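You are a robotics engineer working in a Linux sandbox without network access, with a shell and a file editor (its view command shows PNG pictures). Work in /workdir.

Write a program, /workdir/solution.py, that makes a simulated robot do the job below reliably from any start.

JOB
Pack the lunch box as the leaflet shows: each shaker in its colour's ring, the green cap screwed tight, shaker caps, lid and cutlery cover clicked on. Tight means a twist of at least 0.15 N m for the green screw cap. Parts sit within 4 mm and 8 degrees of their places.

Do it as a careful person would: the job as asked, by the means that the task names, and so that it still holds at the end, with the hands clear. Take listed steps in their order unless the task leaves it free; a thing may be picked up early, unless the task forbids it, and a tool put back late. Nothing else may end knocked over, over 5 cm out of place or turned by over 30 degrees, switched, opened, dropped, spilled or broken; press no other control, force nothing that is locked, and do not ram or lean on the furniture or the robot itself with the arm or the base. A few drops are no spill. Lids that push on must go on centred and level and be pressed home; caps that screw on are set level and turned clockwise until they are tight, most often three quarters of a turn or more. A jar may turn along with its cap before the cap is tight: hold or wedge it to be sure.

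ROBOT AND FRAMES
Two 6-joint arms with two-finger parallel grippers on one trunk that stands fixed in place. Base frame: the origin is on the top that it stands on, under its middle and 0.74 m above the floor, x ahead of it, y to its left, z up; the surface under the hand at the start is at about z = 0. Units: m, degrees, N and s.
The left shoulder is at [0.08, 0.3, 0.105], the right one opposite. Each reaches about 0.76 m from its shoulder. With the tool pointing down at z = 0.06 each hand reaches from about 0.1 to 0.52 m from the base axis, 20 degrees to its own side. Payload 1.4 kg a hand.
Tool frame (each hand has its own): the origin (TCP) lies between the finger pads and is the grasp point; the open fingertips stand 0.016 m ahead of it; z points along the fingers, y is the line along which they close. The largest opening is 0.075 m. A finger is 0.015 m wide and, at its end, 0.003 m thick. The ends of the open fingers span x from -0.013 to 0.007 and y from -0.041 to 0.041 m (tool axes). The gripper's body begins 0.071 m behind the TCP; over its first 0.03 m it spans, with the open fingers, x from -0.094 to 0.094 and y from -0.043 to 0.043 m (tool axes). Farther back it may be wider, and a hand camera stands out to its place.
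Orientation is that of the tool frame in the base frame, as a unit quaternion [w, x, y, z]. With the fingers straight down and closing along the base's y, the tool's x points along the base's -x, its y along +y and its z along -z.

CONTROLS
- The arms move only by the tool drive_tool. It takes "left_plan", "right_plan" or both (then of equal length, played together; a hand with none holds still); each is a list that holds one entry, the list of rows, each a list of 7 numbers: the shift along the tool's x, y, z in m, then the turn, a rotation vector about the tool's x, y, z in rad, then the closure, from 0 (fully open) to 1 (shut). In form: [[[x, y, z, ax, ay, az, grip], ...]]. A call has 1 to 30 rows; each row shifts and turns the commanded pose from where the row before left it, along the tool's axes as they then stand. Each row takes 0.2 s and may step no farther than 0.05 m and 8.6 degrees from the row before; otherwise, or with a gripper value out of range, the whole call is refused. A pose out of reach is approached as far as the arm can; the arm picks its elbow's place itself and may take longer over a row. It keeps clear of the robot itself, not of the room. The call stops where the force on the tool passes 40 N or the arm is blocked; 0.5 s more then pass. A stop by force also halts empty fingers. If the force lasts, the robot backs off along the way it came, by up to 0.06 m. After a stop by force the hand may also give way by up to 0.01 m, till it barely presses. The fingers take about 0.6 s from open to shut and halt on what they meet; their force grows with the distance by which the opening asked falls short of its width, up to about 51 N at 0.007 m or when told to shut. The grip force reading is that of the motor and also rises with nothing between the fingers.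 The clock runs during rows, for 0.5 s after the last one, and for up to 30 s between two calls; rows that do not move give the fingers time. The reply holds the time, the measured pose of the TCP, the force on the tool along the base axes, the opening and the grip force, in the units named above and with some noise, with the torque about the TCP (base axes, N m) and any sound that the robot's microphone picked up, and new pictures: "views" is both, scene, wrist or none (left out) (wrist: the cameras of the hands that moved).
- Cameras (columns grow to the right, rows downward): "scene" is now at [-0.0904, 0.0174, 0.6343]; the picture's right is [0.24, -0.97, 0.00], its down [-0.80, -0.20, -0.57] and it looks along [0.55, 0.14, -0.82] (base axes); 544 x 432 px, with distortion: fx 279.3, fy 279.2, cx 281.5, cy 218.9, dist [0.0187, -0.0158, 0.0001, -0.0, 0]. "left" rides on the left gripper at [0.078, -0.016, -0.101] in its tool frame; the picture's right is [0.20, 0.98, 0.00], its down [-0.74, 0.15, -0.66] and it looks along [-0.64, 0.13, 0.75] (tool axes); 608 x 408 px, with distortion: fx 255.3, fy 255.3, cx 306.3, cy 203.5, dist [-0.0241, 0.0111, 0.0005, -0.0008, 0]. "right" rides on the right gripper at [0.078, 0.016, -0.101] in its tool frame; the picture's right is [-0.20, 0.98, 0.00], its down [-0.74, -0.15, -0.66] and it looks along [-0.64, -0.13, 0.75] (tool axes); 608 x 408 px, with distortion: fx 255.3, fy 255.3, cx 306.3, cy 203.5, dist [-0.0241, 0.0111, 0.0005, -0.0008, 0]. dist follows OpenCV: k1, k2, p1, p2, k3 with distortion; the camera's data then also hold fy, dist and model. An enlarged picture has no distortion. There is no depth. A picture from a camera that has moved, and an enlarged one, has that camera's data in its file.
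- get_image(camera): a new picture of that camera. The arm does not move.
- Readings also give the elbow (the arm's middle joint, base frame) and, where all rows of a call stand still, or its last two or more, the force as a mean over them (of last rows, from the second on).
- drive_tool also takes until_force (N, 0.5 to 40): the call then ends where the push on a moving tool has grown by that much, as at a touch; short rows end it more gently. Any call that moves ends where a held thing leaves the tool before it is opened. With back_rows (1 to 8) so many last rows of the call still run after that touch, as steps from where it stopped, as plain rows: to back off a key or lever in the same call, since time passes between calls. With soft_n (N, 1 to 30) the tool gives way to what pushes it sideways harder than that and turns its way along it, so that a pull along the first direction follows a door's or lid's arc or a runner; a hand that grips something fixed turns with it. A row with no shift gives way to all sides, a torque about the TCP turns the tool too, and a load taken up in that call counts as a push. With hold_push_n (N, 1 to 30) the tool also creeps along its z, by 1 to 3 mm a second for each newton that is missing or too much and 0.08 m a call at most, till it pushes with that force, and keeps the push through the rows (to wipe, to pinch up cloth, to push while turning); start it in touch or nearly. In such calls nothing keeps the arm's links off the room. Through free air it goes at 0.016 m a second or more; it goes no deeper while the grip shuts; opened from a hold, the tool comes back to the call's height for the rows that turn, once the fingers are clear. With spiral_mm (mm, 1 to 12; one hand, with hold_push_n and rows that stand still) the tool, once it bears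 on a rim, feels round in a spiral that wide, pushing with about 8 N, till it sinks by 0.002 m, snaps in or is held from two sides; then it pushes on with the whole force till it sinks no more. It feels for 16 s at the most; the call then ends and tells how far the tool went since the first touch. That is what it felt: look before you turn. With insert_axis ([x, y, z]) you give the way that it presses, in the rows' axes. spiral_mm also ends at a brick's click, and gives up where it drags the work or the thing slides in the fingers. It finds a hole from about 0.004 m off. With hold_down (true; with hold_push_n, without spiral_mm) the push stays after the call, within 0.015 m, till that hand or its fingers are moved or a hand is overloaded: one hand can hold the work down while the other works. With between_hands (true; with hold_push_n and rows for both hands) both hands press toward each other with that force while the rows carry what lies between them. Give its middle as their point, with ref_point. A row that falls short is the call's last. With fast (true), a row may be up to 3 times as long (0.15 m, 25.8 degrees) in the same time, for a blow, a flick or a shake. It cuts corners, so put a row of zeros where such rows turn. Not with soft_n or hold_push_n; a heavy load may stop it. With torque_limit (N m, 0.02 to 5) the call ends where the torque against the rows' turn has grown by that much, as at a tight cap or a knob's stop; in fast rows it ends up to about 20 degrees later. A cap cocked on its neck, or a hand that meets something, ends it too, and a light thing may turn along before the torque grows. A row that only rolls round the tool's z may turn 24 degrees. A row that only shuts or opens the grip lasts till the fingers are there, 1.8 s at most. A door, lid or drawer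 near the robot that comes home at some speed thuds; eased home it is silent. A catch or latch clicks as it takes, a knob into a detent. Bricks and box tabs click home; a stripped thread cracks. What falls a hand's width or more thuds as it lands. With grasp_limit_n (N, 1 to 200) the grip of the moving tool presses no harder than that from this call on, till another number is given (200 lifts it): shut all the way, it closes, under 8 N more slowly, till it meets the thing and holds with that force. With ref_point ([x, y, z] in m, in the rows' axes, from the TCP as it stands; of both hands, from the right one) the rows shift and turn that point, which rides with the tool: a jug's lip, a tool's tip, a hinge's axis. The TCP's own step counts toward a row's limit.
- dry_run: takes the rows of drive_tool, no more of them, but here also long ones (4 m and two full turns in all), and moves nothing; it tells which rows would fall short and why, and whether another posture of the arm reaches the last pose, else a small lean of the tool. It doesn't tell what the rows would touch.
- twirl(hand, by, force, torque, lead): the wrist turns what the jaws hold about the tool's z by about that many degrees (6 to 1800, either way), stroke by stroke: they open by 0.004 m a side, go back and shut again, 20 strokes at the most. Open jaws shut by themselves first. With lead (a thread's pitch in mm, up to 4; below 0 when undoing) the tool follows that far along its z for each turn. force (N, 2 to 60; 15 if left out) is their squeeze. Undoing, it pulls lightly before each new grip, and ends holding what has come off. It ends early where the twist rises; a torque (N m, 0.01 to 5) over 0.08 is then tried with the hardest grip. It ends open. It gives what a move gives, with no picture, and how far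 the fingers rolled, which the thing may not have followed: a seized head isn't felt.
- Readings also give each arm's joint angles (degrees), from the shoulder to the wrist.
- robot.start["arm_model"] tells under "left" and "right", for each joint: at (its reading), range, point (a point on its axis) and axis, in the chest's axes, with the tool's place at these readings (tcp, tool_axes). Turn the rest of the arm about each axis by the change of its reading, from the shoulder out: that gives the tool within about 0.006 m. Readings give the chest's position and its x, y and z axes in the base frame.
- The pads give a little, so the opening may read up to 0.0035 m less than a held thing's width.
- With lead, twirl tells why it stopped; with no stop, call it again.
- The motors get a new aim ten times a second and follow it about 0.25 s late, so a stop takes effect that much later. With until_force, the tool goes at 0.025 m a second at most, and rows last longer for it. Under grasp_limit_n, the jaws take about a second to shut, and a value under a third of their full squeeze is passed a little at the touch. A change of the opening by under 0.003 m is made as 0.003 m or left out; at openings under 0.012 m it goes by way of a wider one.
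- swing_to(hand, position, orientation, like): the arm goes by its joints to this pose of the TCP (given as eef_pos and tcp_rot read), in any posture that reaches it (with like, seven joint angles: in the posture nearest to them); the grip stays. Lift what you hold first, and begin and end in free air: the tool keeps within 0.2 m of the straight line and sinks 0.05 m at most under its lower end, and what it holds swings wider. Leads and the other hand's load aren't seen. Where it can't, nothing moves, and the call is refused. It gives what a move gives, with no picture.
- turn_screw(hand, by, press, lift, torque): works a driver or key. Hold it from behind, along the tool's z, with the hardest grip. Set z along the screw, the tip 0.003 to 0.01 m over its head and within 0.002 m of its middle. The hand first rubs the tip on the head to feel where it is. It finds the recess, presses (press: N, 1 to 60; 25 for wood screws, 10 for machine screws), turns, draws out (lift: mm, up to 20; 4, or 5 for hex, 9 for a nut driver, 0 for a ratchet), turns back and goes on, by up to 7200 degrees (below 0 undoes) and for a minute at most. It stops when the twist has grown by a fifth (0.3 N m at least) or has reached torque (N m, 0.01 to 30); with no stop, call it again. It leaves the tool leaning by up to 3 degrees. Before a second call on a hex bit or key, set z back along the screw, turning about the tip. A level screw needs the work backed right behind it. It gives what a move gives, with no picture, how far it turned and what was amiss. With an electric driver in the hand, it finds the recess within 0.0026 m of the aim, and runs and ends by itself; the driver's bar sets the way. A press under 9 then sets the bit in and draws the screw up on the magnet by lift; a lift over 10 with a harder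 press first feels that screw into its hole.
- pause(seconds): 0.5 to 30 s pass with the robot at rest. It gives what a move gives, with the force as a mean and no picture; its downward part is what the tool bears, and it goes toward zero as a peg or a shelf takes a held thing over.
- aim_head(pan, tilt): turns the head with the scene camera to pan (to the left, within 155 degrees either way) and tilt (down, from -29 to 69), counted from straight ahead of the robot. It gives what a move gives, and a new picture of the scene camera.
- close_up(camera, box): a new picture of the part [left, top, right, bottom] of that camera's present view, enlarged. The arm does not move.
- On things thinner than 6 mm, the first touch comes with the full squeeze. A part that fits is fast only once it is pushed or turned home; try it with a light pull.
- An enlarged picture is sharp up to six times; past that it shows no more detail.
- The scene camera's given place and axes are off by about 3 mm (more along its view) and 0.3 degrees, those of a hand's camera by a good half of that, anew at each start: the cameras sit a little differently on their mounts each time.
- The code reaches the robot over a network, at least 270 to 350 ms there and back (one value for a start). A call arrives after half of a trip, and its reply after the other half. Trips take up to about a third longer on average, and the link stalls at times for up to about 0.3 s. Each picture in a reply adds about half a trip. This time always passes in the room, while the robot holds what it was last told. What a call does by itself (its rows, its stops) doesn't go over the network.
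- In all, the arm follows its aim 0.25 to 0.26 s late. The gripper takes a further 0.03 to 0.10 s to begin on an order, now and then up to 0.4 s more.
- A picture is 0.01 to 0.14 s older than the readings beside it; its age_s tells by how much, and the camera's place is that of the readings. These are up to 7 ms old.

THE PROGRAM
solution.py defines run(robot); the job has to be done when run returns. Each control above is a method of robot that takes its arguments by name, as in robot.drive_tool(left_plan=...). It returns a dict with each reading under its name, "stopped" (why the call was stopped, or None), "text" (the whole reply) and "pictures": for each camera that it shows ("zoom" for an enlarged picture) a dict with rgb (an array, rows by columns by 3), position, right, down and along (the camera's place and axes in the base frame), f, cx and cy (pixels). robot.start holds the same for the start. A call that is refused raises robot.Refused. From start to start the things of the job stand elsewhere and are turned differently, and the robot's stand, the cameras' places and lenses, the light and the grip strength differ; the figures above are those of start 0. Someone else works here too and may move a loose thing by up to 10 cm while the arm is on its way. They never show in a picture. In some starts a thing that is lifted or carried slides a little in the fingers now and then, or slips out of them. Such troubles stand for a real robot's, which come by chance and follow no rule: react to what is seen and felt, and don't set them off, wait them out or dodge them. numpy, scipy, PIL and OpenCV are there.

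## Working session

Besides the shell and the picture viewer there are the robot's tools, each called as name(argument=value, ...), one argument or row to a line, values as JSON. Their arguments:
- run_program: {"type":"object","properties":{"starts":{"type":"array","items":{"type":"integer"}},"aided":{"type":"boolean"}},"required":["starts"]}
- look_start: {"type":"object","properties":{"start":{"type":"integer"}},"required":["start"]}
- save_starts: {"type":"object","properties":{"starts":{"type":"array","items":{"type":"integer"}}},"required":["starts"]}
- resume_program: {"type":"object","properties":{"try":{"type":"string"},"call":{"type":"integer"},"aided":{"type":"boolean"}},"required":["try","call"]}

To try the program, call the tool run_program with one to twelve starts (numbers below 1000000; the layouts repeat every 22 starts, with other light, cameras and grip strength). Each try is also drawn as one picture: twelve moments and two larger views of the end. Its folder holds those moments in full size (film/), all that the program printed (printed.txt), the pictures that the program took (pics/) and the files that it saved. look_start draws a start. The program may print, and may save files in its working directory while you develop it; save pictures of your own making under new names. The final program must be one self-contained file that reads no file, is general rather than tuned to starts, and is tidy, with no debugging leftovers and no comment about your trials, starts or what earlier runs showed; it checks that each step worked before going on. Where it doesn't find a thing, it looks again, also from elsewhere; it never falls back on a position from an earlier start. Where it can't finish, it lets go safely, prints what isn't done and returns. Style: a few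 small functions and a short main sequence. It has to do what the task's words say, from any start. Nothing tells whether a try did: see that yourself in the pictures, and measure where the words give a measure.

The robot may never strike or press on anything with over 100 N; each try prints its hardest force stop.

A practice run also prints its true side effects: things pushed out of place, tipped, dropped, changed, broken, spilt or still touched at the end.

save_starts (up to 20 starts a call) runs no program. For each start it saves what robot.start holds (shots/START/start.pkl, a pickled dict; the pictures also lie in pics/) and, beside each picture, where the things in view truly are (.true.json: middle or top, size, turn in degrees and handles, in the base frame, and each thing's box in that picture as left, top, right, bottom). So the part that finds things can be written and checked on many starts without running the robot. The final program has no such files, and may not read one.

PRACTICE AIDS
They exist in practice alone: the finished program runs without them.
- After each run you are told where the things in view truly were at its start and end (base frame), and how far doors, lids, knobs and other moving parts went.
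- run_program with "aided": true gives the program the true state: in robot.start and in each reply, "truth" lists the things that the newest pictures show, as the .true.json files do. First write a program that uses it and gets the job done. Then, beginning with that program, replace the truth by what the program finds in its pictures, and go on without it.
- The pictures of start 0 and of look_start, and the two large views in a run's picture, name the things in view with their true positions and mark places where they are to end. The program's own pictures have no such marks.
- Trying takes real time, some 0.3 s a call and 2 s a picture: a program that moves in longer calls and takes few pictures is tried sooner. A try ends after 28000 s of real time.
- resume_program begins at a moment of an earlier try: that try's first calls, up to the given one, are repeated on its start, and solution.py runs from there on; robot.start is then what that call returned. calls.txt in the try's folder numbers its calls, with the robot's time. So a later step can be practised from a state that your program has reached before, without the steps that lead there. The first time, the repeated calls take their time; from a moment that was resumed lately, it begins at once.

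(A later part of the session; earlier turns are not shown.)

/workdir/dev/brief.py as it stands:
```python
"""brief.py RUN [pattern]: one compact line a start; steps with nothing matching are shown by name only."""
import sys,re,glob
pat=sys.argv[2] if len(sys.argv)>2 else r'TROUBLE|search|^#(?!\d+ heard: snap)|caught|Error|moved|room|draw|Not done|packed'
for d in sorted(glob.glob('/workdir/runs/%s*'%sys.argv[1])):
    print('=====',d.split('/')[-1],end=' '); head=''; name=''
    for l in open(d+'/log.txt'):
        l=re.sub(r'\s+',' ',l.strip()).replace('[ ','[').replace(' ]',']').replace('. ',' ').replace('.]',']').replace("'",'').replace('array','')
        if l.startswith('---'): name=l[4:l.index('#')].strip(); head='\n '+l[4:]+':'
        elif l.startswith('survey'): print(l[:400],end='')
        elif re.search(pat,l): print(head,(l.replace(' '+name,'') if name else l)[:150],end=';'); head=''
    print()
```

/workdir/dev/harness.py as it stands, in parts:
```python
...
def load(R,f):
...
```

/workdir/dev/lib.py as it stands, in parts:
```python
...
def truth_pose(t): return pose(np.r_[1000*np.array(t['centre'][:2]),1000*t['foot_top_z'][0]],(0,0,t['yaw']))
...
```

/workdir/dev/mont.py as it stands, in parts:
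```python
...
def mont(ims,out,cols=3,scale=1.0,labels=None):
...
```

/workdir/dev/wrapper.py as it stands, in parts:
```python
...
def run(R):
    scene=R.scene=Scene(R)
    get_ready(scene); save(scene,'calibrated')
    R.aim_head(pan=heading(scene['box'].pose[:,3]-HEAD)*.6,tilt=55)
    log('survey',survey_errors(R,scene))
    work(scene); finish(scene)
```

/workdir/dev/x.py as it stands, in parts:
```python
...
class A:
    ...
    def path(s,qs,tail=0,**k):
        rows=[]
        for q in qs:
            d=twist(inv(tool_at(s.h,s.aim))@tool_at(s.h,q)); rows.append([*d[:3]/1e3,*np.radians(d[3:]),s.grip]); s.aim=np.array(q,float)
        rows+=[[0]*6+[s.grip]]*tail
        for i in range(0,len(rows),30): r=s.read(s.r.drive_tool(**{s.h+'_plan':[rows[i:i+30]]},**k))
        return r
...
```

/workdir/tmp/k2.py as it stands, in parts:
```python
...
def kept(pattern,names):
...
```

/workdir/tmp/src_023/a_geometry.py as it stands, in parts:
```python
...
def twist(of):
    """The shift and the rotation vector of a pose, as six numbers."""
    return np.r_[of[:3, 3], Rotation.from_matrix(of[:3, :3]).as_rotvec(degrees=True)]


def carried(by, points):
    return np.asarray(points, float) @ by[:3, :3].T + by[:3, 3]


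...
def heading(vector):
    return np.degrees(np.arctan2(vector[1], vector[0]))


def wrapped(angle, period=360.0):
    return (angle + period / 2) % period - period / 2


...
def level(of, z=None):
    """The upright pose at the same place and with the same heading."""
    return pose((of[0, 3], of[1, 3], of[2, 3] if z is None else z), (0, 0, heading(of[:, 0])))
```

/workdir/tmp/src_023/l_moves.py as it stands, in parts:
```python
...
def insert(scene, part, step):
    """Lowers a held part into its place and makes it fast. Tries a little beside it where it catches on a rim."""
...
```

run_program(
  starts=[44,46,25,48,57,60],
  aided=true,
)

```text
start 44: the program ran to its end; ended at 1677 s after 739 calls; force stops 0; side effects: none; picture: runs/023_start44/film.png
truly, at the start (base frame, m): lunch box middle [0.305, 0.249, 0.021], turned -97.0 degrees; long divider middle [0.486, 0.246, 0.024], turned -85.0 degrees; short divider middle [0.442, 0.242, 0.024], turned -85.0 degrees; ice pack middle [0.428, -0.124, 0.018], turned -92.0 degrees; frittata square middle [0.173, 0.139, 0.015], turned 85.0 degrees; frittata square middle [0.542, -0.154, 0.015], turned -13.0 degrees; orange tomato middle [0.558, -0.073, 0.012], turned -99.0 degrees; orange tomato middle [0.595, -0.019, 0.012], turned -143.0 degrees; orange tomato middle [0.414, 0.068, 0.018], turned 116.0 degrees; dressing pot middle [0.128, -0.135, 0.022], turned -170.0 degrees; salt shaker middle [0.121, 0.18, 0.022], turned -119.0 degrees; pepper shaker middle [0.278, 0.008, 0.022], turned 177.0 degrees; travel fork middle [0.421, 0.471, 0.016], turned -118.0 degrees; travel spoon middle [0.468, 0.446, 0.016], turned -118.0 degrees; green screw cap middle [0.248, -0.052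, 0.008], turned 171.0 degrees; white shaker cap middle [0.099, 0.098, 0.006], turned -153.0 degrees
truly, at the end (base frame, m): lunch box middle [0.304, 0.247, 0.021], turned -98.0 degrees; travel fork middle [0.291, 0.249, 0.063], turned -98.0 degrees; travel spoon middle [0.317, 0.245, 0.063], turned -99.0 degrees; lunch box lid middle [0.304, 0.247, 0.054], turned 82.0 degrees; cutlery cover middle [0.304, 0.247, 0.077], turned -98.0 degrees; frittata wedge middle [0.272, -0.38, 0.025], turned 0.0 degrees; frittata wedge middle [0.272, -0.3, 0.025], turned 0.0 degrees
calls 739 t 1676.9 cpu 102 MB 294

start 46: the program ran to its end; ended at 2426 s after 1071 calls; force stops 0; side effects: none; picture: runs/023_start46/film.png
truly, at the start (base frame, m): lunch box middle [0.235, 0.328, 0.021], turned 179.0 degrees; long divider middle [0.453, 0.25, 0.024], turned -94.0 degrees; short divider middle [0.409, 0.253, 0.024], turned -94.0 degrees; ice pack middle [0.256, 0.108, 0.018], turned -172.0 degrees; frittata square middle [0.41, 0.077, 0.021], turned 55.0 degrees; frittata square middle [0.448, -0.128, 0.015], turned -24.0 degrees; orange tomato middle [0.301, -0.075, 0.012], turned 170.0 degrees; orange tomato middle [0.41, -0.034, 0.018], turned 26.0 degrees; orange tomato middle [0.228, -0.035, 0.012], turned -118.0 degrees; dressing pot middle [0.104, -0.038, 0.022], turned -5.0 degrees; salt shaker middle [0.18, 0.171, 0.022], turned 127.0 degrees; pepper shaker middle [0.335, 0.188, 0.022], turned -166.0 degrees; travel fork middle [0.374, 0.486, 0.016], turned -54.0 degrees; travel spoon middle [0.416, 0.517, 0.016], turned -54.0 degrees; green screw cap middle [0.304, 0.027, 0.008], turned -95.0 degrees; white shaker cap middle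 [0.09, 0.139, 0.006], turned 111.0 degrees
truly, at the end (base frame, m): frittata wedge middle [0.272, -0.38, 0.025], turned 0.0 degrees; serving platter middle [0.365, -0.59, 0.008], turned -90.0 degrees; frittata wedge middle [0.272, -0.3, 0.025], turned 0.0 degrees; frittata wedge middle [0.404, -0.38, 0.025], turned 180.0 degrees
calls 1071 t 2426.2 cpu 150 MB 300

start 25: the program ran to its end; ended at 1522 s after 703 calls; force stops 0; side effects: none; picture: runs/023_start25/film.png
truly, at the start (base frame, m): lunch box middle [0.219, 0.464, 0.021], turned -167.0 degrees; long divider middle [0.471, 0.482, 0.024], turned -107.0 degrees; short divider middle [0.428, 0.495, 0.024], turned -107.0 degrees; ice pack middle [0.284, 0.17, 0.018], turned -4.0 degrees; frittata square middle [0.312, 0.263, 0.015], turned -162.0 degrees; frittata square middle [0.408, 0.111, 0.015], turned 111.0 degrees; orange tomato middle [0.62, 0.237, 0.012], turned 167.0 degrees; orange tomato middle [0.394, 0.047, 0.012], turned 168.0 degrees; orange tomato middle [0.26, 0.099, 0.012], turned -144.0 degrees; dressing pot middle [0.171, 0.191, 0.022], turned 12.0 degrees; salt shaker middle [0.337, 0.332, 0.022], turned -86.0 degrees; pepper shaker middle [0.593, 0.096, 0.022], turned -176.0 degrees; travel fork middle [0.44, 0.699, 0.016], turned -74.0 degrees; travel spoon middle [0.491, 0.714, 0.016], turned -74.0 degrees; green screw cap middle [0.165, 0.274, 0.008], turned 176.0 degrees; white shaker cap middle [0.193, 0.044, 0.006], turned 159.0 degrees
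truly, at the end (base frame, m): lunch box middle [0.241, 0.477, 0.021], turned 164.0 degrees; travel fork middle [0.244, 0.49, 0.063], turned 163.0 degrees; travel spoon middle [0.235, 0.465, 0.063], turned 164.0 degrees; lunch box lid middle [0.241, 0.477, 0.054], turned -16.0 degrees; cutlery cover middle [0.241, 0.477, 0.077], turned 164.0 degrees; tomato dish middle [0.24, -0.665, 0.005], turned -90.0 degrees; serving platter middle [0.365, -0.39, 0.008], turned -90.0 degrees
calls 703 t 1521.9 cpu 109 MB 293

start 48: the program ran to its end; ended at 1647 s after 769 calls; force stops 0; side effects: none; picture: runs/023_start48/film.png
truly, at the start (base frame, m): lunch box middle [0.323, -0.131, 0.021], turned -89.0 degrees; long divider middle [0.481, -0.174, 0.024], turned -83.0 degrees; short divider middle [0.437, -0.179, 0.024], turned -83.0 degrees; ice pack middle [0.291, -0.365, 0.018], turned -176.0 degrees; frittata square middle [0.414, -0.292, 0.019], turned 11.0 degrees; frittata square middle [0.343, -0.516, 0.015], turned -14.0 degrees; orange tomato middle [0.406, -0.363, 0.018], turned 130.0 degrees; orange tomato middle [0.309, -0.305, 0.012], turned -150.0 degrees; orange tomato middle [0.55, -0.412, 0.012], turned 149.0 degrees; dressing pot middle [0.104, -0.026, 0.022], turned 83.0 degrees; salt shaker middle [0.082, -0.518, 0.022], turned -61.0 degrees; pepper shaker middle [0.246, -0.465, 0.022], turned 57.0 degrees; travel fork middle [0.421, 0.079, 0.016], turned -92.0 degrees; travel spoon middle [0.474, 0.077, 0.016], turned -92.0 degrees; green screw cap middle [0.146, -0.41, 0.008], turned -77.0 degrees; white shaker cap middle [0.528, -0.525, 0.006], turned -170.0 degrees
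truly, at the end (base frame, m): lunch box middle [0.251, -0.098, 0.021], turned -90.0 degrees; travel fork middle [0.237, -0.099, 0.063], turned -90.0 degrees; travel spoon middle [0.263, -0.1, 0.063], turned -90.0 degrees; lunch box lid middle [0.251, -0.098, 0.054], turned 90.0 degrees; cutlery cover middle [0.251, -0.098, 0.077], turned -89.0 degrees; frittata wedge middle [0.272, -0.62, 0.025], turned 0.0 degrees; frittata wedge middle [0.272, -0.7, 0.025], turned 0.0 degrees; frittata board middle [0.338, -0.7, 0.006], turned -90.0 degrees; frittata wedge middle [0.272, -0.78, 0.025], turned 0.0 degrees; frittata wedge middle [0.404, -0.7, 0.025], turned 180.0 degrees; frittata plate middle [0.4, -0.385, 0.003], turned -90.0 degrees
calls 769 t 1646.7 cpu 97 MB 298

start 57: the program ran to its end; ended at 976 s after 493 calls; force stops 0; side effects: none; picture: runs/023_start57/film.png
truly, at the start (base frame, m): lunch box middle [0.195, 0.459, 0.021], turned -94.0 degrees; long divider middle [0.489, 0.422, 0.024], turned -83.0 degrees; short divider middle [0.445, 0.416, 0.024], turned -83.0 degrees; ice pack middle [0.589, 0.123, 0.018], turned 92.0 degrees; frittata square middle [0.37, 0.3, 0.021], turned -44.0 degrees; frittata square middle [0.403, 0.111, 0.015], turned -163.0 degrees; orange tomato middle [0.319, 0.191, 0.012], turned 17.0 degrees; orange tomato middle [0.39, 0.204, 0.018], turned -67.0 degrees; orange tomato middle [0.229, 0.082, 0.012], turned 163.0 degrees; dressing pot middle [0.256, 0.214, 0.022], turned -126.0 degrees; salt shaker middle [0.18, 0.051, 0.022], turned 51.0 degrees; pepper shaker middle [0.252, 0.286, 0.022], turned 22.0 degrees; travel fork middle [0.365, 0.674, 0.016], turned -118.0 degrees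; travel spoon middle [0.412, 0.65, 0.016], turned -118.0 degrees; green screw cap middle [0.072, 0.13, 0.008], turned -111.0 degrees; white shaker cap middle [0.313, 0.457, 0.006], turned -139.0 degrees
truly, at the end (base frame, m): lunch box middle [0.138, 0.513, 0.021], turned -38.0 degrees; long divider middle [0.5, 0.425, 0.011], turned -71.0 degrees; short divider middle [0.422, 0.404, 0.024], turned -66.0 degrees; ice pack middle [0.589, 0.123, 0.018], turned 92.0 degrees; frittata square middle [0.37, 0.3, 0.021], turned -44.0 degrees; frittata square middle [0.403, 0.111, 0.015], turned -163.0 degrees; orange tomato middle [0.319, 0.191, 0.012], turned 17.0 degrees; orange tomato middle [0.39, 0.204, 0.018], turned -67.0 degrees; orange tomato middle [0.229, 0.082, 0.012], turned 163.0 degrees; dressing pot middle [0.256, 0.214, 0.022], turned -126.0 degrees; salt shaker middle [0.18, 0.051, 0.022], turned 51.0 degrees; pepper shaker middle [0.252, 0.286, 0.022], turned 22.0 degrees; travel spoon middle [0.412, 0.65, 0.016], turned -118.0 degrees; green screw cap middle [0.072, 0.13, 0.008], turned -111.0 degrees; white shaker cap middle [0.313, 0.457, 0.006], turned -139.0 degrees; black shaker cap middle [0.507, 0.057, 0.006], turned -174.0 degrees
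calls 493 t 976.2 cpu 64 MB 287

start 60: the program ran to its end; ended at 1495 s after 739 calls; force stops 0; side effects: lb tomato1 broken; picture: runs/023_start60/film.png
truly, at the start (base frame, m): lunch box middle [0.201, 0.517, 0.021], turned -90.0 degrees; long divider middle [0.369, 0.505, 0.024], turned -90.0 degrees; short divider middle [0.325, 0.505, 0.024], turned -90.0 degrees; ice pack middle [0.205, 0.255, 0.018], turned 4.0 degrees; frittata square middle [0.423, 0.111, 0.015], turned 38.0 degrees; frittata square middle [0.204, 0.17, 0.015], turned 155.0 degrees; orange tomato middle [0.309, 0.356, 0.012], turned 144.0 degrees; orange tomato middle [0.472, 0.286, 0.012], turned 107.0 degrees; orange tomato middle [0.288, 0.209, 0.018], turned 68.0 degrees; salt shaker middle [-0.044, 0.152, 0.022], turned -130.0 degrees; pepper shaker middle [0.013, 0.45, 0.022], turned 163.0 degrees; travel fork middle [0.268, 0.735, 0.016], turned -105.0 degrees; travel spoon middle [0.319, 0.722, 0.016], turned -105.0 degrees; green screw cap middle [-0.039, 0.259, 0.008], turned -74.0 degrees; white shaker cap middle [-0.045, 0.422, 0.006], turned 89.0 degrees; black shaker cap middle [0.115, 0.161, 0.006], turned -20.0 degrees
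truly, at the end (base frame, m): lunch box middle [0.201, 0.517, 0.021], turned -90.0 degrees; travel fork middle [0.188, 0.516, 0.063], turned -90.0 degrees; travel spoon middle [0.215, 0.516, 0.063], turned -90.0 degrees; lunch box lid middle [0.201, 0.517, 0.054], turned 90.0 degrees; cutlery cover middle [0.201, 0.517, 0.077], turned 90.0 degrees; divider holder middle [0.345, 0.505, 0.009], turned -90.0 degrees; cutlery rest middle [0.294, 0.731, 0.006], turned -105.0 degrees; serving platter middle [0.265, -0.34, 0.008], turned -90.0 degrees
calls 739 t 1494.9 cpu 99 MB 274
```

```bash
cd /workdir; python3 dev/brief.py 023
```

```text
===== 023_start25 survey (([2 , -1.6]), {tomato 2: ([134., -52., -0., 0])})
 long divider # 79: room [-24 -12 -0 0 -0 -30] [58 0] left 0;
 short divider # 121: caught [2.5 0 9.3 -0.2 -1.1 -0];
 tomato 3 # 279: search 0.63 274 [-1.5 1.6 4.9 0 -0 0];
 cover # 672: The lunch box is packed.;
===== 023_start44 survey (([2.3, 0.7]), {frittata 2: ([1., -0., -5., -1]), tomato 1: ([-37., -54., -5., 0]), tomato 2: ([0., 0., -5., 0])})
 cover # 626: draw 3.5 [-26 60 33 55 91 2] [581 573 57] [-97 -51]; moved 0.03 [-27.9 76.3 -0 -0 0 0]; #673 left hand out of reach, approached as far as the arm can: row 1 (row 1: the arm would meet the robots body; short by 0.009 m and 2.0 degrees); caught [-0.6 -0.7 5.7 0.9 -0 0.2]; TROUBLE the left hand cannot get there with the;
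 cover # 676: The lunch box is packed.;
===== 023_start46 survey (([7.3, 0.4]), {lid: ([-2., 6., 0., -1])})
 long divider # 80: room [-36 -24 -0 0 -0 -80] [105 0] left 0;
 frittata 1 # 151: TROUBLE the is not where it was;
 lid # 549: TROUBLE the salt shaker does not sit right;
 salt shaker # 554: TROUBLE the is not where it was;
 salt shaker # 560: TROUBLE not found:;
 salt shaker # 645: TROUBLE not found:;
 salt shaker # 730: TROUBLE not found:;
 salt shaker # 815: TROUBLE not found:;
 salt shaker # 900: TROUBLE not found:;
 salt shaker # 985: TROUBLE not found:; Not done:, lid, spoon, fork, cover;
===== 023_start48 survey (([0.1, -2.2]), {box: ([72., -30., -0., 2]), lid: ([-2., 4., 0., -0]), cover: ([-0., 6., -0., -0]), frittata 1: ([-68., -228., -0., -25]), tomato 1: ([5., -1., -3., 0]), tomato 2: ([-95., 57., -7., 0]), salt shaker: ([0., -6., 0., 0]), spoon: ([0., 6., -2., 0]), fork: ([-1., 6., -0., 0])})
 long divider # 83: moved box 0.04 [-32.4 -70.7 0 -0 0 -0.6]; caught [-0.8 0.6 20.5 -0.7 -0.2 0.2]; caught [-0.2 1.1 20.3 -0.7 -0.8 -0]; caught [-3 1.7 19 -0.7 -0.3 -0.1]; caught [1.8 0.8 19.3 -0.4 -1.8 -0.1]; caught [-0.9 1.8 19.7 0.1 -1.4 -0.5]; caught [-4.7 3 17.6 0.3 -0.5 -0.8]; TROUBLE the does not go into its place;
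 lid # 624: caught [-0.6 -1.1 7 0.8 -1.1 0];
 cover # 733: The lunch box is packed.;
===== 023_start57 survey (([3.1, 0.2]), {ice pack: ([-8., 0., -0., 0]), frittata 2: ([0., 0., -4., 1])})
 long divider # 80: room [-48 -48 -2 -0 0 60] [71 0] left 0; caught [-1.3 2.2 16.1 -0.6 0.6 -0.3]; caught [-1.9 3.3 14.4 -0.1 0.9 -0]; caught [-0.1 1.9 14.6 -0.4 -0.2 -0.4]; caught [0.7 1.5 11.3 0 -0.5 -0.5]; caught [4.3 0.3 10.5 -0.2 -1.3 -0.2]; caught [4.5 -0 11.4 -0.5 -1.2 0.3]; TROUBLE the does not go into its place;
 long divider # 210: caught [2.3 2.6 9.7 0.3 -0.4 0.3]; caught [1.7 0.8 8.9 0.2 -0.2 0.3]; caught [3.8 0.7 11 0.1 -1.9 0.2]; caught [2.6 2 13.5 0.4 -1.5 0.1]; caught [3.4 1.9 14.7 0.7 -1.6 -0.1]; caught [2.8 1.7 13.3 0.8 -1.7 -0]; TROUBLE the does not go into its place;
 long divider # 344: caught [0.9 2.2 16.1 -0.3 -0.2 0]; caught [3.9 2.3 14.9 -0.5 -0.7 -0]; caught [3.9 1.9 13.8 -0.4 -0.8 -0.5]; caught [7 1.8 13 0.2 -2 -0.7]; caught [6.5 3.5 22.4 0.6 -2.3 -1.6]; caught [7.3 3.2 14.2 0.9 -2.5 -1.2]; TROUBLE the does not go into its place;
 long divider # 473: search 0.06 353 [5.6 -55.7 -0 -0 0 -7.8]; TROUBLE the left hand cannot get there with the;
 long divider # 490: search 0.32 267 [-25 -5 -0 0 -0 -0.1]; TROUBLE the left hand cannot get there with the;
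 long divider # 492: TROUBLE no hand can get at the;
 long divider # 492: TROUBLE no hand can get at the; Not done:, short divider, frittata 1, frittata 2, ice pack, tomato 1, tomato 2, tomato 3, pepper shaker, salt shaker, pot, black cap, white cap, green;
===== 023_start60 survey (([5.2, 1.6]), {frittata 2: ([0., -0., -6., -0]), tomato 1: ([0., -0., -5., 0]), green cap: ([-4., 5., 0., 0]), white cap: ([387., 143., 0., 0])})
 long divider # 119: caught [-1.1 1.9 20 -0.5 -0.4 -0.4];
 white cap # 437: TROUBLE the is not where it was;
 white cap # 439: caught [-6.9 -1.7 12.7 -0.6 1.8 0.3]; caught [-8.5 -1.3 13.3 -0.7 2.1 0.3]; caught [-13.1 -2.5 14.3 -1.1 3.5 0.8];
 cover # 695: draw 4.5 [-60 60 45 29 85 85] [449 853 55] [-63 -90]; The lunch box is packed.;
```

```bash
cd /workdir; sed 's/  */ /g' runs/023_start57/log.txt | cut -c1-170 | sed -n 1,75p; cat dev/calls.py dev/held.py
```

```text
left fingers 0.58 [ 1.2 -0.8 -2.9]
left 103 0.48 [ 5.8 0.43 -3.85 0.24 -0.5 -0.78 0.73 1.41 1.6 0.08 0.36 0.03 -0.19 -1.41 0.17 0.07 -0.01]
left 102 0.45 [ 5.58 0.2 -3.55 0.22 -0.39 -0.8 0.72 1.41 1.61 0.07 0.37 0.11 -0.17 -1.24 0.18 0.09 -0.01]
right fingers 0.58 [-1.7 0. 4. ]
right 90 0.44 [ 8.89 -1.84 -4.31 0.43 0.42 -0.55 0.72 1.1 1.39 0.04 -0.08 -0.72 -0.13 -1.47 -0.01 -0.05 0.01]
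right 94 0.39 [ 9.27 -1.16 -4.34 0.46 0.35 -0.54 0.75 1.13 1.4 0.04 -0.1 -0.81 -0.2 -1.68 -0.01 -0.07 0.01]
== checkpoint calibrated call 79 t 218.6 cpu 45
survey (array([3.1, 0.2]), {'ice pack': array([-8., 0., -0., 0.]), 'frittata 2': array([ 0., 0., -4., 1.])})
--- long divider # 80
room [-48. -48. -2. -0. 0. 60.] [71. 0.] left 0
 blur box 1.18
 locate box 0.74 878 [ 0. -0.3 -0.7 -0.2 0.1 1.6]
 locate box 0.91 854 [-1.8 -0.2 -0.1 -0.1 0.1 0.1]
 grasp box [-0.5 1.5 0.4 -0.1 -0. -0.7] opening 2.8 3
plan long divider 1.1 ('left', 0.0) None 0.9 0.2
 blur long divider 2.39
 side view 1.0 [46. 39. 15. -0. -0. 40.]
 locate long divider 0.94 180 [-1.4 0.3 -0.8 0.1 -0. -0. ]
 grasp long divider [-1.5 0.7 0.5 -0.3 0.2 -0.1] opening 2.4 3
 blur box 1.65
 in hand long divider 0.97 133 [-0. -0.7 1.3 -0.2 -3. 0. ]
 locate box 0.89 819 [-0.4 -0.7 3. 0. 0.3 -0.2]
 at [-3.2 -0. 48. 0. 2.4 0.3]
 at [-3.2 0.7 39.2 0.3 2.5 0.3]
 at [ 0.7 2.6 37. 0.3 3.2 -0.4]
 at [ 0.3 1.6 32.1 0.3 3.3 -0.1]
 at [ 1. 1. 29.4 -1.1 1.1 -0.1]
 at [ 1. -0.1 28.1 -1.3 0.6 -0.1]
 down [-0.6 1.2 18.8 -1. 0.6 -0.1]
 caught [-1.3 2.2 16.1 -0.6 0.6 -0.3]
 blur box 1.49
 in hand long divider 0.97 133 [ 0. 1.2 -1. -0.1 4.6 0.1]
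 locate box 0.92 834 [-3.5 -0.7 0.8 0. 0.3 0.3]
 at [-3. -0.3 48.2 0.1 2.4 -0.2]
 at [-3.8 1.4 38.4 0.6 2.8 -0. ]
 at [ 0.2 2.6 37. 0.7 3.7 0.1]
 at [-1.6 2.7 32.5 0.6 3.6 -0.1]
 at [-1.7 1.4 23.4 -0.1 2.1 -0. ]
 at [-1.5 1.2 19.5 -0.1 1.3 -0. ]
 down [-1.3 1.6 16.9 -0.6 0.8 -0. ]
 caught [-1.9 3.3 14.4 -0.1 0.9 -0. ]
 blur box 1.49
 in hand long divider 0.98 135 [ 0. 0.5 -0.5 0.1 6.2 0.1]
 locate box 0.93 829 [-2.8 -0.1 0. 0. 0.2 -0. ]
 at [-3. -0.3 48. 0. 2.4 0. ]
 at [-2.8 -0.3 38.8 -0. 2.2 0. ]
 at [ 1.3 1.3 36.9 0.3 3.2 -0.3]
 at [ 0. 1.3 31. 0.3 3.3 -0.4]
 at [-0. 0.3 24.8 -0.3 1.6 -0.2]
 at [ 0.6 0.1 22.9 -0.3 0.2 -0.3]
 down [ 0.3 0.7 16.8 -0.7 -0.1 -0.4]
 caught [-0.1 1.9 14.6 -0.4 -0.2 -0.4]
 blur box 1.52
 in hand long divider 0.96 161 [ 0. 0.6 -3.2 0.4 9.9 -0.2]
 locate box 0.91 827 [-2.4 0.1 -0. 0. 0.1 0.1]
 at [-4.1 -0.4 48.5 0.1 2.6 -0.3]
 at [-4. -0.4 38.8 0.3 2.6 -0.1]
 at [ 2.7 0.1 38.2 0.2 3.3 0.1]
 at [-0.5 0.4 31.8 0. 3.4 -0.3]
 at [-0.8 0.3 22.4 0.1 1.1 -0.3]
 at [-0.6 0.1 16.5 0.3 0.3 -0.5]
 down [ 1. 0. 14.1 -0.4 -0.6 -0.5]
 caught [ 0.7 1.5 11.3 0. -0.5 -0.5]
 blur box 1.52
 in hand long divider 0.97 149 [ 0. 0.4 -0.5 -0.1 -7.5 -0.3]
 locate box 0.92 825 [-0.2 -0.3 0.1 0. 0.1 -0. ]
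 at [-2.6 -0. 48.1 0. 2.5 -0. ]
 at [-3.5 -0.5 38.8 0. 2.5 -0.2]
 at [ 5.5 2.2 36.9 0.6 2.4 0.2]
 at [ 4.6 -0.3 32. 0.1 2.1 -0.2]
 at [ 4.4 -1. 23.4 -0.1 -0.2 -0. ]
 at [ 4.3 -0.4 13.7 -0.2 -0.9 -0.2]
 down [ 4.4 -0.9 13. -0.7 -1.3 -0.1]
 caught [ 4.3 0.3 10.5 -0.2 -1.3 -0.2]
 blur box 1.52
import sys; sys.path.insert(0,'/workdir/dev')
from lib import *
d,h,a,b=sys.argv[1],sys.argv[2],int(sys.argv[3]),int(sys.argv[4]); names=sys.argv[5:]
for n,name,k,r in pickle.load(open('runs/%s/log.pkl'%d,'rb')):
    if a<=n<=b and h+'_eef_pos' in r:
        T=[' '.join('%d'%round(1000*v) for v in t['centre'])+' y%d t%d'%(t['yaw'],t['tilt']) for t in r.get('truth') or [] if t['name'] in names]
        print(n,name[:5],len(k.get(h+'_plan',[[]])[0]),(1000*np.array(r[h+'_eef_pos'])).round(1),np.delete(r[h+'_joint angles'],2),r[h+'_contact_force'],r[h+'_moment'][2],round(1000*r[h+'_opening'],1),'|'.join(T))
"""held.py RUN...: error of the held part's fit against the truth, relative to the box (in the tool's axes)."""
import sys; sys.path.insert(0,'/workdir/dev')
from sv import *
for d in [d for a in sys.argv[1:] for d in sorted(glob.glob('runs/%s*'%a))]:
    print(d); last=None
    for k in pickle.load(open(d+'/kept.pkl','rb')):
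        n=k['name'].rstrip(' 123'); T=k['truth'].get(TRUE.get(n,n)); B=k['truth'].get('lunch box')
        if not T or not B or 'box' not in k['parts']: continue
        kind=THINGS[k['name']]; mid=(kind.points.min(0)+kind.points.max(0))/2
        t=min((1000*np.array(t['centre']) for t in T),key=lambda c:norm(c-k['pose'][:3,3]))
        t=carried(k['parts']['box']@inv(truth_pose(B[0])),t)
        e=[k['tool'][:3,:3].T@(carried(k[w],mid)-t) for w in('guess','pose')]
        if (k['name'],k['n']//40)!=last: print(' ',k['n'],k['name'],k['hand'][0],'guess',e[0].round(1),'fit',e[1].round(1))
        last=k['name'],k['n']//40
```

View /workdir/runs/023_start57/film.png

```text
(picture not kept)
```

```bash
cd /workdir; python3 - <<'E'
import sys; sys.path.insert(0,'/workdir/dev')
from sv import *
for d in ['023_start57','023_start48','023_start60','023_start25','023_start44','023_start46']:
  print(d)
  for k in pickle.load(open('runs/'+d+'/kept.pkl','rb'))[:14]:
    if 'divider' not in k['name']: continue
    T=k['truth'].get(k['name']); B=k['truth'].get('lunch box')
    if not T or not B: print(k['n'],'no truth'); continue
    t=T[0]; b=truth_pose(B[0]); bb=k['parts']['box']
    c=carried(inv(b),1000*np.array(t['centre']))
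    e=lambda P:(carried(inv(bb)@P,[0,0,18]).round(1),twist(inv(level(P))@P)[3:5].round(1),round(wrapped(heading((inv(bb)@P)[:,0]),90),1))
    print(k['n'],k['name'][:5],'true',c.round(1),'tilt',t['tilt'],'z',np.round(1000*np.array(t['foot_top_z']),0),round(wrapped(t['yaw']-B[0]['yaw'],90),1),'| guess',*e(k['guess']),'| fit',*e(k['pose']))
print(t)
E
ls runs/023_start57/fits | sed -n 1,30p | tr '\n' ' '
```

```text
023_start57
108 long  true [-0.6  0.8 55. ] tilt 1 z [35. 75.] 1.0 | guess [ 0.5  0.6 70.3] [ 0.3 -0.1] 0.0 | fit [-0.4  1.2 69.1] [ 0.4 -3.2] -0.0
127 long  true [ 4.2 -0.6 68. ] tilt 7 z [37. 99.] 0.0 | guess [ 0.2  0.  68.8] [ 0.3 -3.3] -0.0 | fit [ 1.6 -1.2 69.8] [0.3 1.3] -0.1
144 long  true [ 5.6 -0.8 71. ] tilt 11 z [ 32. 110.] 0.0 | guess [ 1.5 -0.5 70.6] [0.3 1.1] -0.1 | fit [ 3.3 -1.  71.2] [0.2 7.4] -0.3
161 long  true [ 4.2 -0.6 79. ] tilt 18 z [ 28. 131.] 0.0 | guess [ 2.5 -1.4 70.3] [-0.  7.] -0.3 | fit [ 5.4 -1.9 74.2] [-0.6 16.9] -0.2
179 long  true [ 1.4 -0.2 80. ] tilt 10 z [ 44. 116.] 0.0 | guess [ 5.6 -0.8 74.6] [-0.4 16.6] -0.1 | fit [ 4.  -1.2 74.6] [-0.4  9.1] 0.3
196 long  true [ 0.6 -0.8 79. ] tilt 1 z [ 59. 100.] 0.0 | guess [ 3.7 -1.9 74.3] [-0.3  9.3] 0.1 | fit [ 2.2 -1.7 73.5] [-0.3  2. ] 0.3
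219 long  true [325.7 137.7  81. ] tilt 7 z [ 50. 113.] 44.0 | guess [325.7 142.2  75.4] [-0.2  2.8] 44.7 | fit [326.2 140.8  74.8] [-0.2 -2.8] 44.9
238 long  true [-6.6 -1.2 81. ] tilt 0 z [ 62. 100.] 0.0 | guess [-0.2 -0.5 71.2] [-0.  -1.2] -0.2 | fit [ 0.2 -2.1 73.4] [-0.2  1.8] -0.1
259 long  true [-6.6 -1.2 82. ] tilt 7 z [ 50. 114.] 0.0 | guess [ 0.5 -1.1 74.5] [-0.2  2. ] -0.2 | fit [-1. -1. 74.] [-0.3 -5.3] 0.1
276 long  true [-6.6 -1.2 83. ] tilt 15 z [ 37. 128.] 0.0 | guess [-1.4 -1.5 74.3] [-0.4 -5.4] 0.3 | fit [-2.5 -1.6 74.2] [ -0.4 -10.6] 0.5
293 long  true [-6.6 -1.2 82. ] tilt 17 z [ 33. 132.] 0.0 | guess [-2.8 -1.9 73.8] [  0.  -10.3] 0.6 | fit [-3.4 -2.4 74.1] [  0.  -12.6] 0.7
310 long  true [-5.8 -0.6 81. ] tilt 17 z [ 32. 131.] 0.0 | guess [-2.8 -1.1 73.1] [ -0.4 -12.7] 0.4 | fit [-3.1 -0.8 73.1] [ -0.6 -14. ] 0.5
329 long  true [-6. -2. 82.] tilt 17 z [ 33. 131.] 0.0 | guess [-3.5 -1.7 74. ] [ -0.5 -13.7] 0.6 | fit [-3.3 -2.2 74. ] [ -0.3 -12.7] 0.5
353 long  true [327.3 138.9  85. ] tilt 18 z [ 34. 136.] 43.0 | guess [326.2 144.9  76.8] [  0.1 -12. ] 43.8 | fit [325.6 143.8  76.3] [ -0.1 -14.1] 43.9
023_start48
93 long  true [31. 72. 67.] tilt 1 z [47. 87.] 1.0 | guess [31.2 72.  72.8] [-0.1 -0. ] 0.3 | fit [31.  71.2 71.8] [-0.3 -1.1] 0.3
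111 long  true [ 4.  0. 65.] tilt 10 z [ 28. 102.] 1.0 | guess [-0.4 -0.1 70.6] [ 0.1 -0.6] -0.0 | fit [ 1.9 -0.4 69.9] [0.2 7.6] 0.3
129 long  true [ 4. -1. 66.] tilt 17 z [ 18. 115.] 0.0 | guess [ 2.2 -1.2 70.6] [0.2 7.3] 0.2 | fit [ 4.1 -1.2 70.6] [ 0.3 13.7] 0.4
147 long  true [ 5.  0. 67.] tilt 23 z [  8. 125.] 0.0 | guess [ 3.2 -1.1 70.1] [ 0.4 13.8] 0.4 | fit [ 4.9 -1.1 70.4] [ 0.5 19.7] 0.6
166 long  true [ 9. -1. 69.] tilt 27 z [  3. 134.] 0.0 | guess [ 6.1 -1.  75.5] [ 0.2 19.3] 0.4 | fit [ 7.4 -1.7 74.1] [ 0.3 23.7] 0.6
184 long  true [23. -5. 71.] tilt 29 z [  3. 139.] 1.0 | guess [19.3 -6.3 78.5] [ 0.8 26.2] 0.8 | fit [19.7 -6.5 77. ] [ 0.8 27. ] 1.0
203 long  true [ 80. 227.  61.] tilt 13 z [ 19. 104.] 7.0 | guess [ 85.2 226.6  68. ] [ 0.2 24.4] 7.3 | fit [ 81.2 226.6  66.8] [-0.2 12.2] 6.9
222 long  true [ 3. -2. 67.] tilt 0 z [49. 85.] 1.0 | guess [ 1.2 -0.3 69.5] [0.5 0.3] 0.0 | fit [ 0.9 -1.1 68.8] [ 0.6 -0.1] 0.0
248 short true [ 1.  0. 69.] tilt 0 z [51. 88.] 0.0 | guess [ 0.5  0.2 69.9] [-0.2  0.4] 0.0 | fit [ 0.1  0.4 69.4] [-0.1 -0.2] -0.1
023_start60
129 long  true [-2. -5. 68.] tilt 1 z [50. 86.] 0.0 | guess [-0.9 -2.4 70.6] [ 0.  -0.1] 0.0 | fit [-1.  -2.9 71. ] [-0.2 -0.4] 0.0
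147 long  true [ 0. -1. 70.] tilt 9 z [ 36. 105.] 0.0 | guess [-0.4  0.1 72.7] [-0.  -0.2] 0.1 | fit [ 1.2  0.1 72.5] [-0.2  5.4] -0.1
178 short true [-1.  0. 72.] tilt 1 z [53. 91.] 0.0 | guess [ 0.9  1.1 71.9] [-0.1  0.3] 0.1 | fit [ 0.7  1.1 71.4] [-0.  -0.3] 0.2
023_start25
103 long  true [-0.4 -2.2 71. ] tilt 1 z [51. 90.] 1.0 | guess [-1.  -0.7 72.8] [ 0.1 -0. ] 0.0 | fit [-1.4 -0.6 72.2] [ 0.1 -1. ] -0.0
133 short true [ 1.2 -0.7 68. ] tilt 0 z [50. 87.] 0.0 | guess [ 1.   0.5 69.9] [ 0.5 -0.1] -0.1 | fit [ 1.  -0.2 68.3] [ 0.6 -1.8] -0.2
150 short true [ 1.6  1.5 78. ] tilt 17 z [ 40. 116.] 1.0 | guess [ 0.5 -1.2 69.1] [ 0.4 -1.6] 0.0 | fit [ 0.5  3.9 78.1] [ 0.3 15.9] -0.0
023_start44
93 long  true [ 3.1 -0.6 71. ] tilt 1 z [51. 91.] 0.0 | guess [ 1.5  0.4 73.6] [ 0.1 -0.2] 0.1 | fit [ 1.3  0.7 73.5] [0.2 0.6] 0.0
123 short true [-0.1  1.  70. ] tilt 1 z [52. 88.] 0.0 | guess [-0.2  0.3 71.9] [-0.2  0.1] -0.2 | fit [-0.4  0.4 70.8] [ 0.  -0.5] -0.3
023_start46
105 long  true [ 2.7 -2.4 70. ] tilt 1 z [52. 89.] 0.0 | guess [ 1.3 -0.3 70.2] [ 0.2 -0.3] -0.2 | fit [ 1.2 -0.2 70.4] [ 0.1 -0.2] -0.2
135 short true [-2.1 -0.7 71. ] tilt 0 z [52. 89.] 0.0 | guess [ 0.   0.  69.8] [0.3 0.1] 0.0 | fit [ 0.3  0.1 70.1] [0.3 0.4] -0.1
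{'name': 'short divider', 'centre': [0.271, 0.347, 0.071], 'size': [0.139, 0.003, 0.036], 'yaw': 8.0, 'tilt': 0, 'foot_top_z': [0.052, 0.089]}
084_1_box.jpg 084_2_box.jpg 086_3_box.jpg 097_4_frittata_1.jpg 097_5_long_divider.jpg 107_6_box.jpg 108_7_long_divider.jpg 108_8_box.jpg 126_9_box.jpg 127_0_long_divider.jpg 127_1_box.jpg 143_2_box.jpg 144_3_long_divider.jpg 144_4_box.jpg 160_5_box.jpg 161_6_long_divider.jpg 161_7_box.jpg 178_8_box.jpg 179_0_box.jpg 179_9_long_divider.jpg 195_1_box.jpg 196_2_long_divider.jpg 196_3_box.jpg 219_4_long_divider.jpg 228_5_frittata_1.jpg 228_6_long_divider.jpg 237_7_box.jpg 238_8_long_divider.jpg 238_9_box.jpg 258_0_box.jpg 
```

```bash
cd /workdir; python3 dev/mont.py 2 0.62 runs/023_start57/fits/108_7_long_divider.jpg runs/023_start57/fits/108_8_box.jpg runs/023_start57/fits/127_0_long_divider.jpg runs/023_start48/fits/093*long_divider.jpg; python3 dev/calls.py 023_start57 left 96 128 'long divider' 'lunch box'
```

```text
96 drive 3 [445.  462.6 102.7] [-18.2  38.5  57.8  83.1  88.3 -62.5] [3.5, 1.2, 0.6] -0.08 33.2 151 504 21 y-38 t0|489 422 24 y-83 t0
98 drive 15 [487.5 422.6  88.6] [-10.9  38.5  61.   79.7  88.4 -95.2] [4.5, 0.4, 1.5] -0.03 20.4 151 504 21 y-38 t0|489 422 24 y-83 t0
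99 drive 6 [488.2 423.   89. ] [-11.   38.7  60.7  79.9  88.4 -95.4] [2.6, 0.3, 0.7] 0.0 20.4 151 504 21 y-38 t0|489 422 24 y-83 t0
100 drive 6 [487.4 421.4  50.7] [-10.8  38.6  69.6  71.2  88.5 -95.1] [1.0, 0.0, 1.4] 0.0 20.4 151 504 21 y-38 t0|489 422 24 y-83 t0
101 drive 5 [489.3 421.4  45. ] [-10.6  38.6  70.8  69.3  88.7 -94.6] [0.2, -0.3, 2.2] 0.0 20.4 151 504 21 y-38 t0|489 422 24 y-83 t0
102 drive 2 [490.3 421.6  43.4] [-10.6  38.8  70.9  69.   88.7 -94.6] [-0.5, -0.2, 1.7] -0.05 20.4 151 504 21 y-38 t0|489 422 24 y-83 t0
103 drive 2 [490.  421.3  42.4] [-10.6  38.9  71.1  68.9  88.7 -94.7] [-1.6, 0.0, 3.6] -0.02 2.4 151 504 21 y-38 t0|489 422 24 y-83 t1
104 drive 6 [487.6 420.6  85.3] [-10.6  38.9  61.2  79.6  88.7 -94.6] [-3.6, -0.5, -1.9] -0.02 2.4 151 504 21 y-38 t0|486 421 57 y-83 t0
105 drive 30 [149.5 503.1  95.5] [-76.8  -7.  118.   69.   89.4  63. ] [1.1, 0.6, 0.7] -0.06 2.4 151 504 21 y-38 t0|148 503 62 y141 t1
106 drive 7 [153.2 504.4  88.4] [-76.6  -6.5 119.2  67.3  88.9  64.9] [-0.5, 0.0, 0.6] -0.03 2.4 151 504 21 y-38 t0|151 504 55 y143 t1
109 drive 11 [151.8 504.   93.2] [-80.2  -4.8 117.8  69.1  83.9  61. ] [-0.1, -0.6, 1.4] -0.04 2.4 151 504 21 y-38 t0|152 503 60 y143 t6
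110 drive 6 [151.  501.4  92.4] [-80.3  -5.2 118.3  69.2  83.9  60.9] [-1.3, -0.3, 0.7] -0.04 2.4 151 504 21 y-38 t0|151 500 59 y142 t6
111 drive 6 [152.9 502.   92.5] [-79.9  -5.2 118.3  69.   83.9  61.2] [-0.6, 0.4, 1.0] -0.04 2.4 151 504 21 y-38 t0|153 500 59 y142 t6
112 drive 1 [152.8 502.2  92.2] [-79.8  -5.1 118.3  68.9  84.1  61.4] [-0.6, -0.2, 1.7] -0.03 2.4 151 504 21 y-38 t0|153 501 59 y143 t6
113 drive 4 [152.4 501.7  83.4] [-79.9  -4.8 120.   67.   84.1  61.3] [0.7, 0.2, 2.4] -0.05 2.4 151 504 21 y-38 t0|153 500 50 y143 t6
114 drive 3 [147.7 502.9  81.3] [-81.4  -4.  120.   66.9  83.6  59.3] [1.5, -2.6, -0.4] 0.0 2.4 149 505 21 y-37 t0|150 500 48 y142 t7
115 drive 3 [148.6 503.4  76.4] [-81.3  -3.6 120.8  65.7  83.5  59.6] [-0.1, -0.8, 1.9] -0.06 2.4 148 506 21 y-37 t0|150 501 43 y142 t9
116 drive 4 [149.  502.8  73.6] [-80.2  -5.8 122.9  63.5  84.8  60.8] [-1.9, 2.0, 7.4] -0.07 2.4 148 506 21 y-37 t0|151 500 41 y142 t10
117 drive 5 [149.9 503.4  72.2] [-79.8  -6.  123.3  62.9  85.2  61.1] [-5.9, 2.5, 23.6] -0.07 2.4 148 506 21 y-37 t0|151 501 41 y142 t11
118 drive 1 [149.8 503.3  72.1] [-79.8  -6.  123.3  62.8  85.2  61.1] [-5.4, 1.3, 24.5] -0.08 2.4 148 506 21 y-37 t0|151 501 41 y142 t11
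119 drive 5 [150.  501.8  66.8] [-79.7  -5.7 124.3  61.8  85.2  61.3] [-7.6, 0.5, 25.6] -0.07 2.8 148 506 21 y-37 t0|152 501 41 y142 t10
120 drive 2 [150.5 501.6  65.3] [-79.7  -5.7 124.7  61.4  85.1  61.3] [-5.6, 1.3, 24.1] -0.05 2.8 148 506 21 y-37 t0|152 501 41 y142 t10
121 drive 2 [150.4 501.5  62.9] [-79.7  -5.5 125.   60.9  85.1  61.3] [-5.7, -1.0, 25.5] -0.05 2.8 148 506 21 y-37 t0|152 501 41 y142 t10
122 drive 2 [150.4 500.4  60.2] [-79.5  -5.3 125.6  60.5  85.3  61.4] [-6.0, -0.7, 27.6] -0.09 2.4 148 506 21 y-37 t0|152 501 41 y142 t10
123 drive 2 [150.7 502.3  64.6] [-79.6  -6.1 125.1  60.7  85.   61.4] [-0.9, -0.9, 6.4] -0.01 2.4 148 506 21 y-37 t0|152 501 41 y142 t10
124 drive 5 [151.5 501.4  91.3] [-80.3  -5.3 118.8  68.7  83.7  60.8] [0.6, -1.9, -1.1] 0.0 2.4 148 506 21 y-37 t0|152 500 67 y143 t13
125 drive 11 [152.4 502.5  91.1] [-76.5  -7.1 119.1  67.9  89.   64.6] [-1.4, 0.3, 0.3] -0.05 2.4 148 506 21 y-37 t0|151 502 68 y143 t7
128 drive 6 [150.6 504.1  92.6] [-77.5  -7.1 118.9  67.9  88.3  63.9] [-1.2, 0.4, 1.1] -0.02 2.4 148 506 21 y-37 t0|149 504 69 y143 t7
```

View /workdir/tmp/a.png

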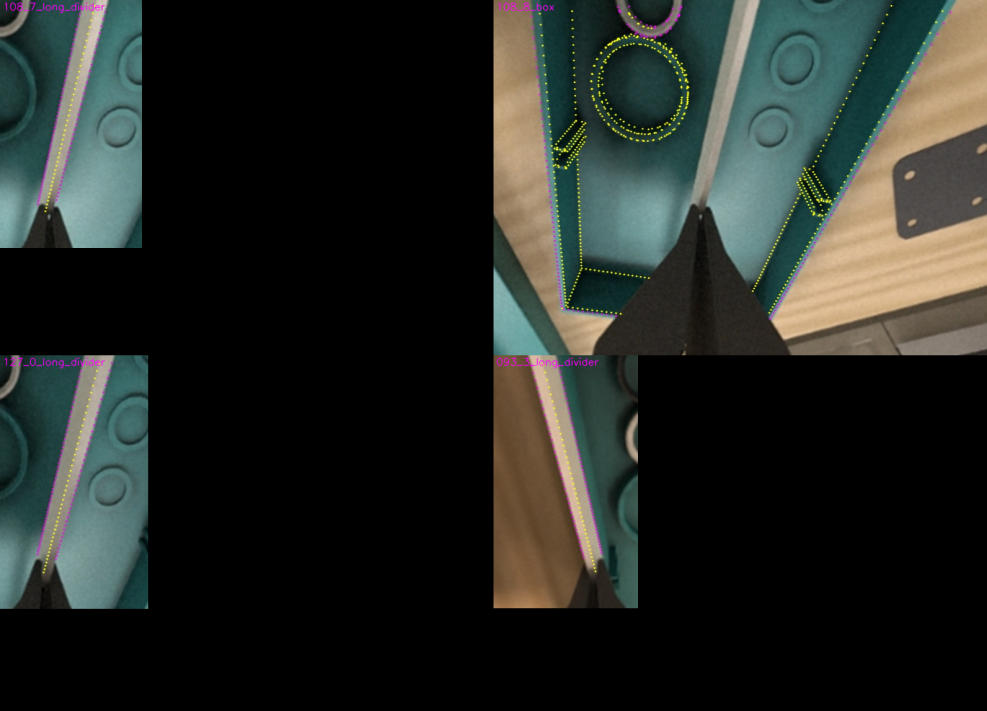

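```bash
cd /workdir; python3 - <<'E'
import sys; sys.path.insert(0,'/workdir/dev')
from sv import *
ims=[]
for d,ns in [('023_start48',[248]),('023_start25',[133,150]),('023_start44',[123]),('023_start46',[135]),('023_start60',[178,129])]:
  for k in pickle.load(open('runs/'+d+'/kept.pkl','rb')):
    if k['n'] in ns:
        print(d,k['n'],twist(inv(k['tool'])@k['pose']).round(1),k['view']['rgb'].shape,k['view']['focal'])
        cv2.imwrite('tmp/m_%d.png'%len(ims),k['view']['rgb'][:,:,::-1]); ims.append('tmp/m_%d.png'%len(ims))
import subprocess; subprocess.run(['python3','dev/mont.py','3','0.75',*ims[:6]])
E
```

```text
023_start48 248 [ 26.2   0.5  34.3  -0.1 179.4  -0.2] (410, 608, 3) [379.2 379.2]
023_start25 133 [  31.3    0.1   31.1    0.1 -169.6    0.1] (410, 608, 3) [397.5 397.5]
023_start25 150 [  39.6    0.    19.4    0.2 -152.1    0.1] (410, 608, 3) [396.6 396.6]
023_start44 123 [ 25.7   0.3  35.9  -0.1 179.4  -0.4] (410, 608, 3) [374.3 374.3]
023_start46 135 [  27.     0.3   34.7    0.1 -179.7    0. ] (410, 608, 3) [384.7 384.7]
023_start60 129 [ -1.5   0.4  33.3  -0.  179.7   0.3] (408, 608, 3) [255.3 255.3]
023_start60 178 [ 25.    0.3  34.5   0.1 179.5  -0.1] (410, 608, 3) [378.1 378.1]
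```

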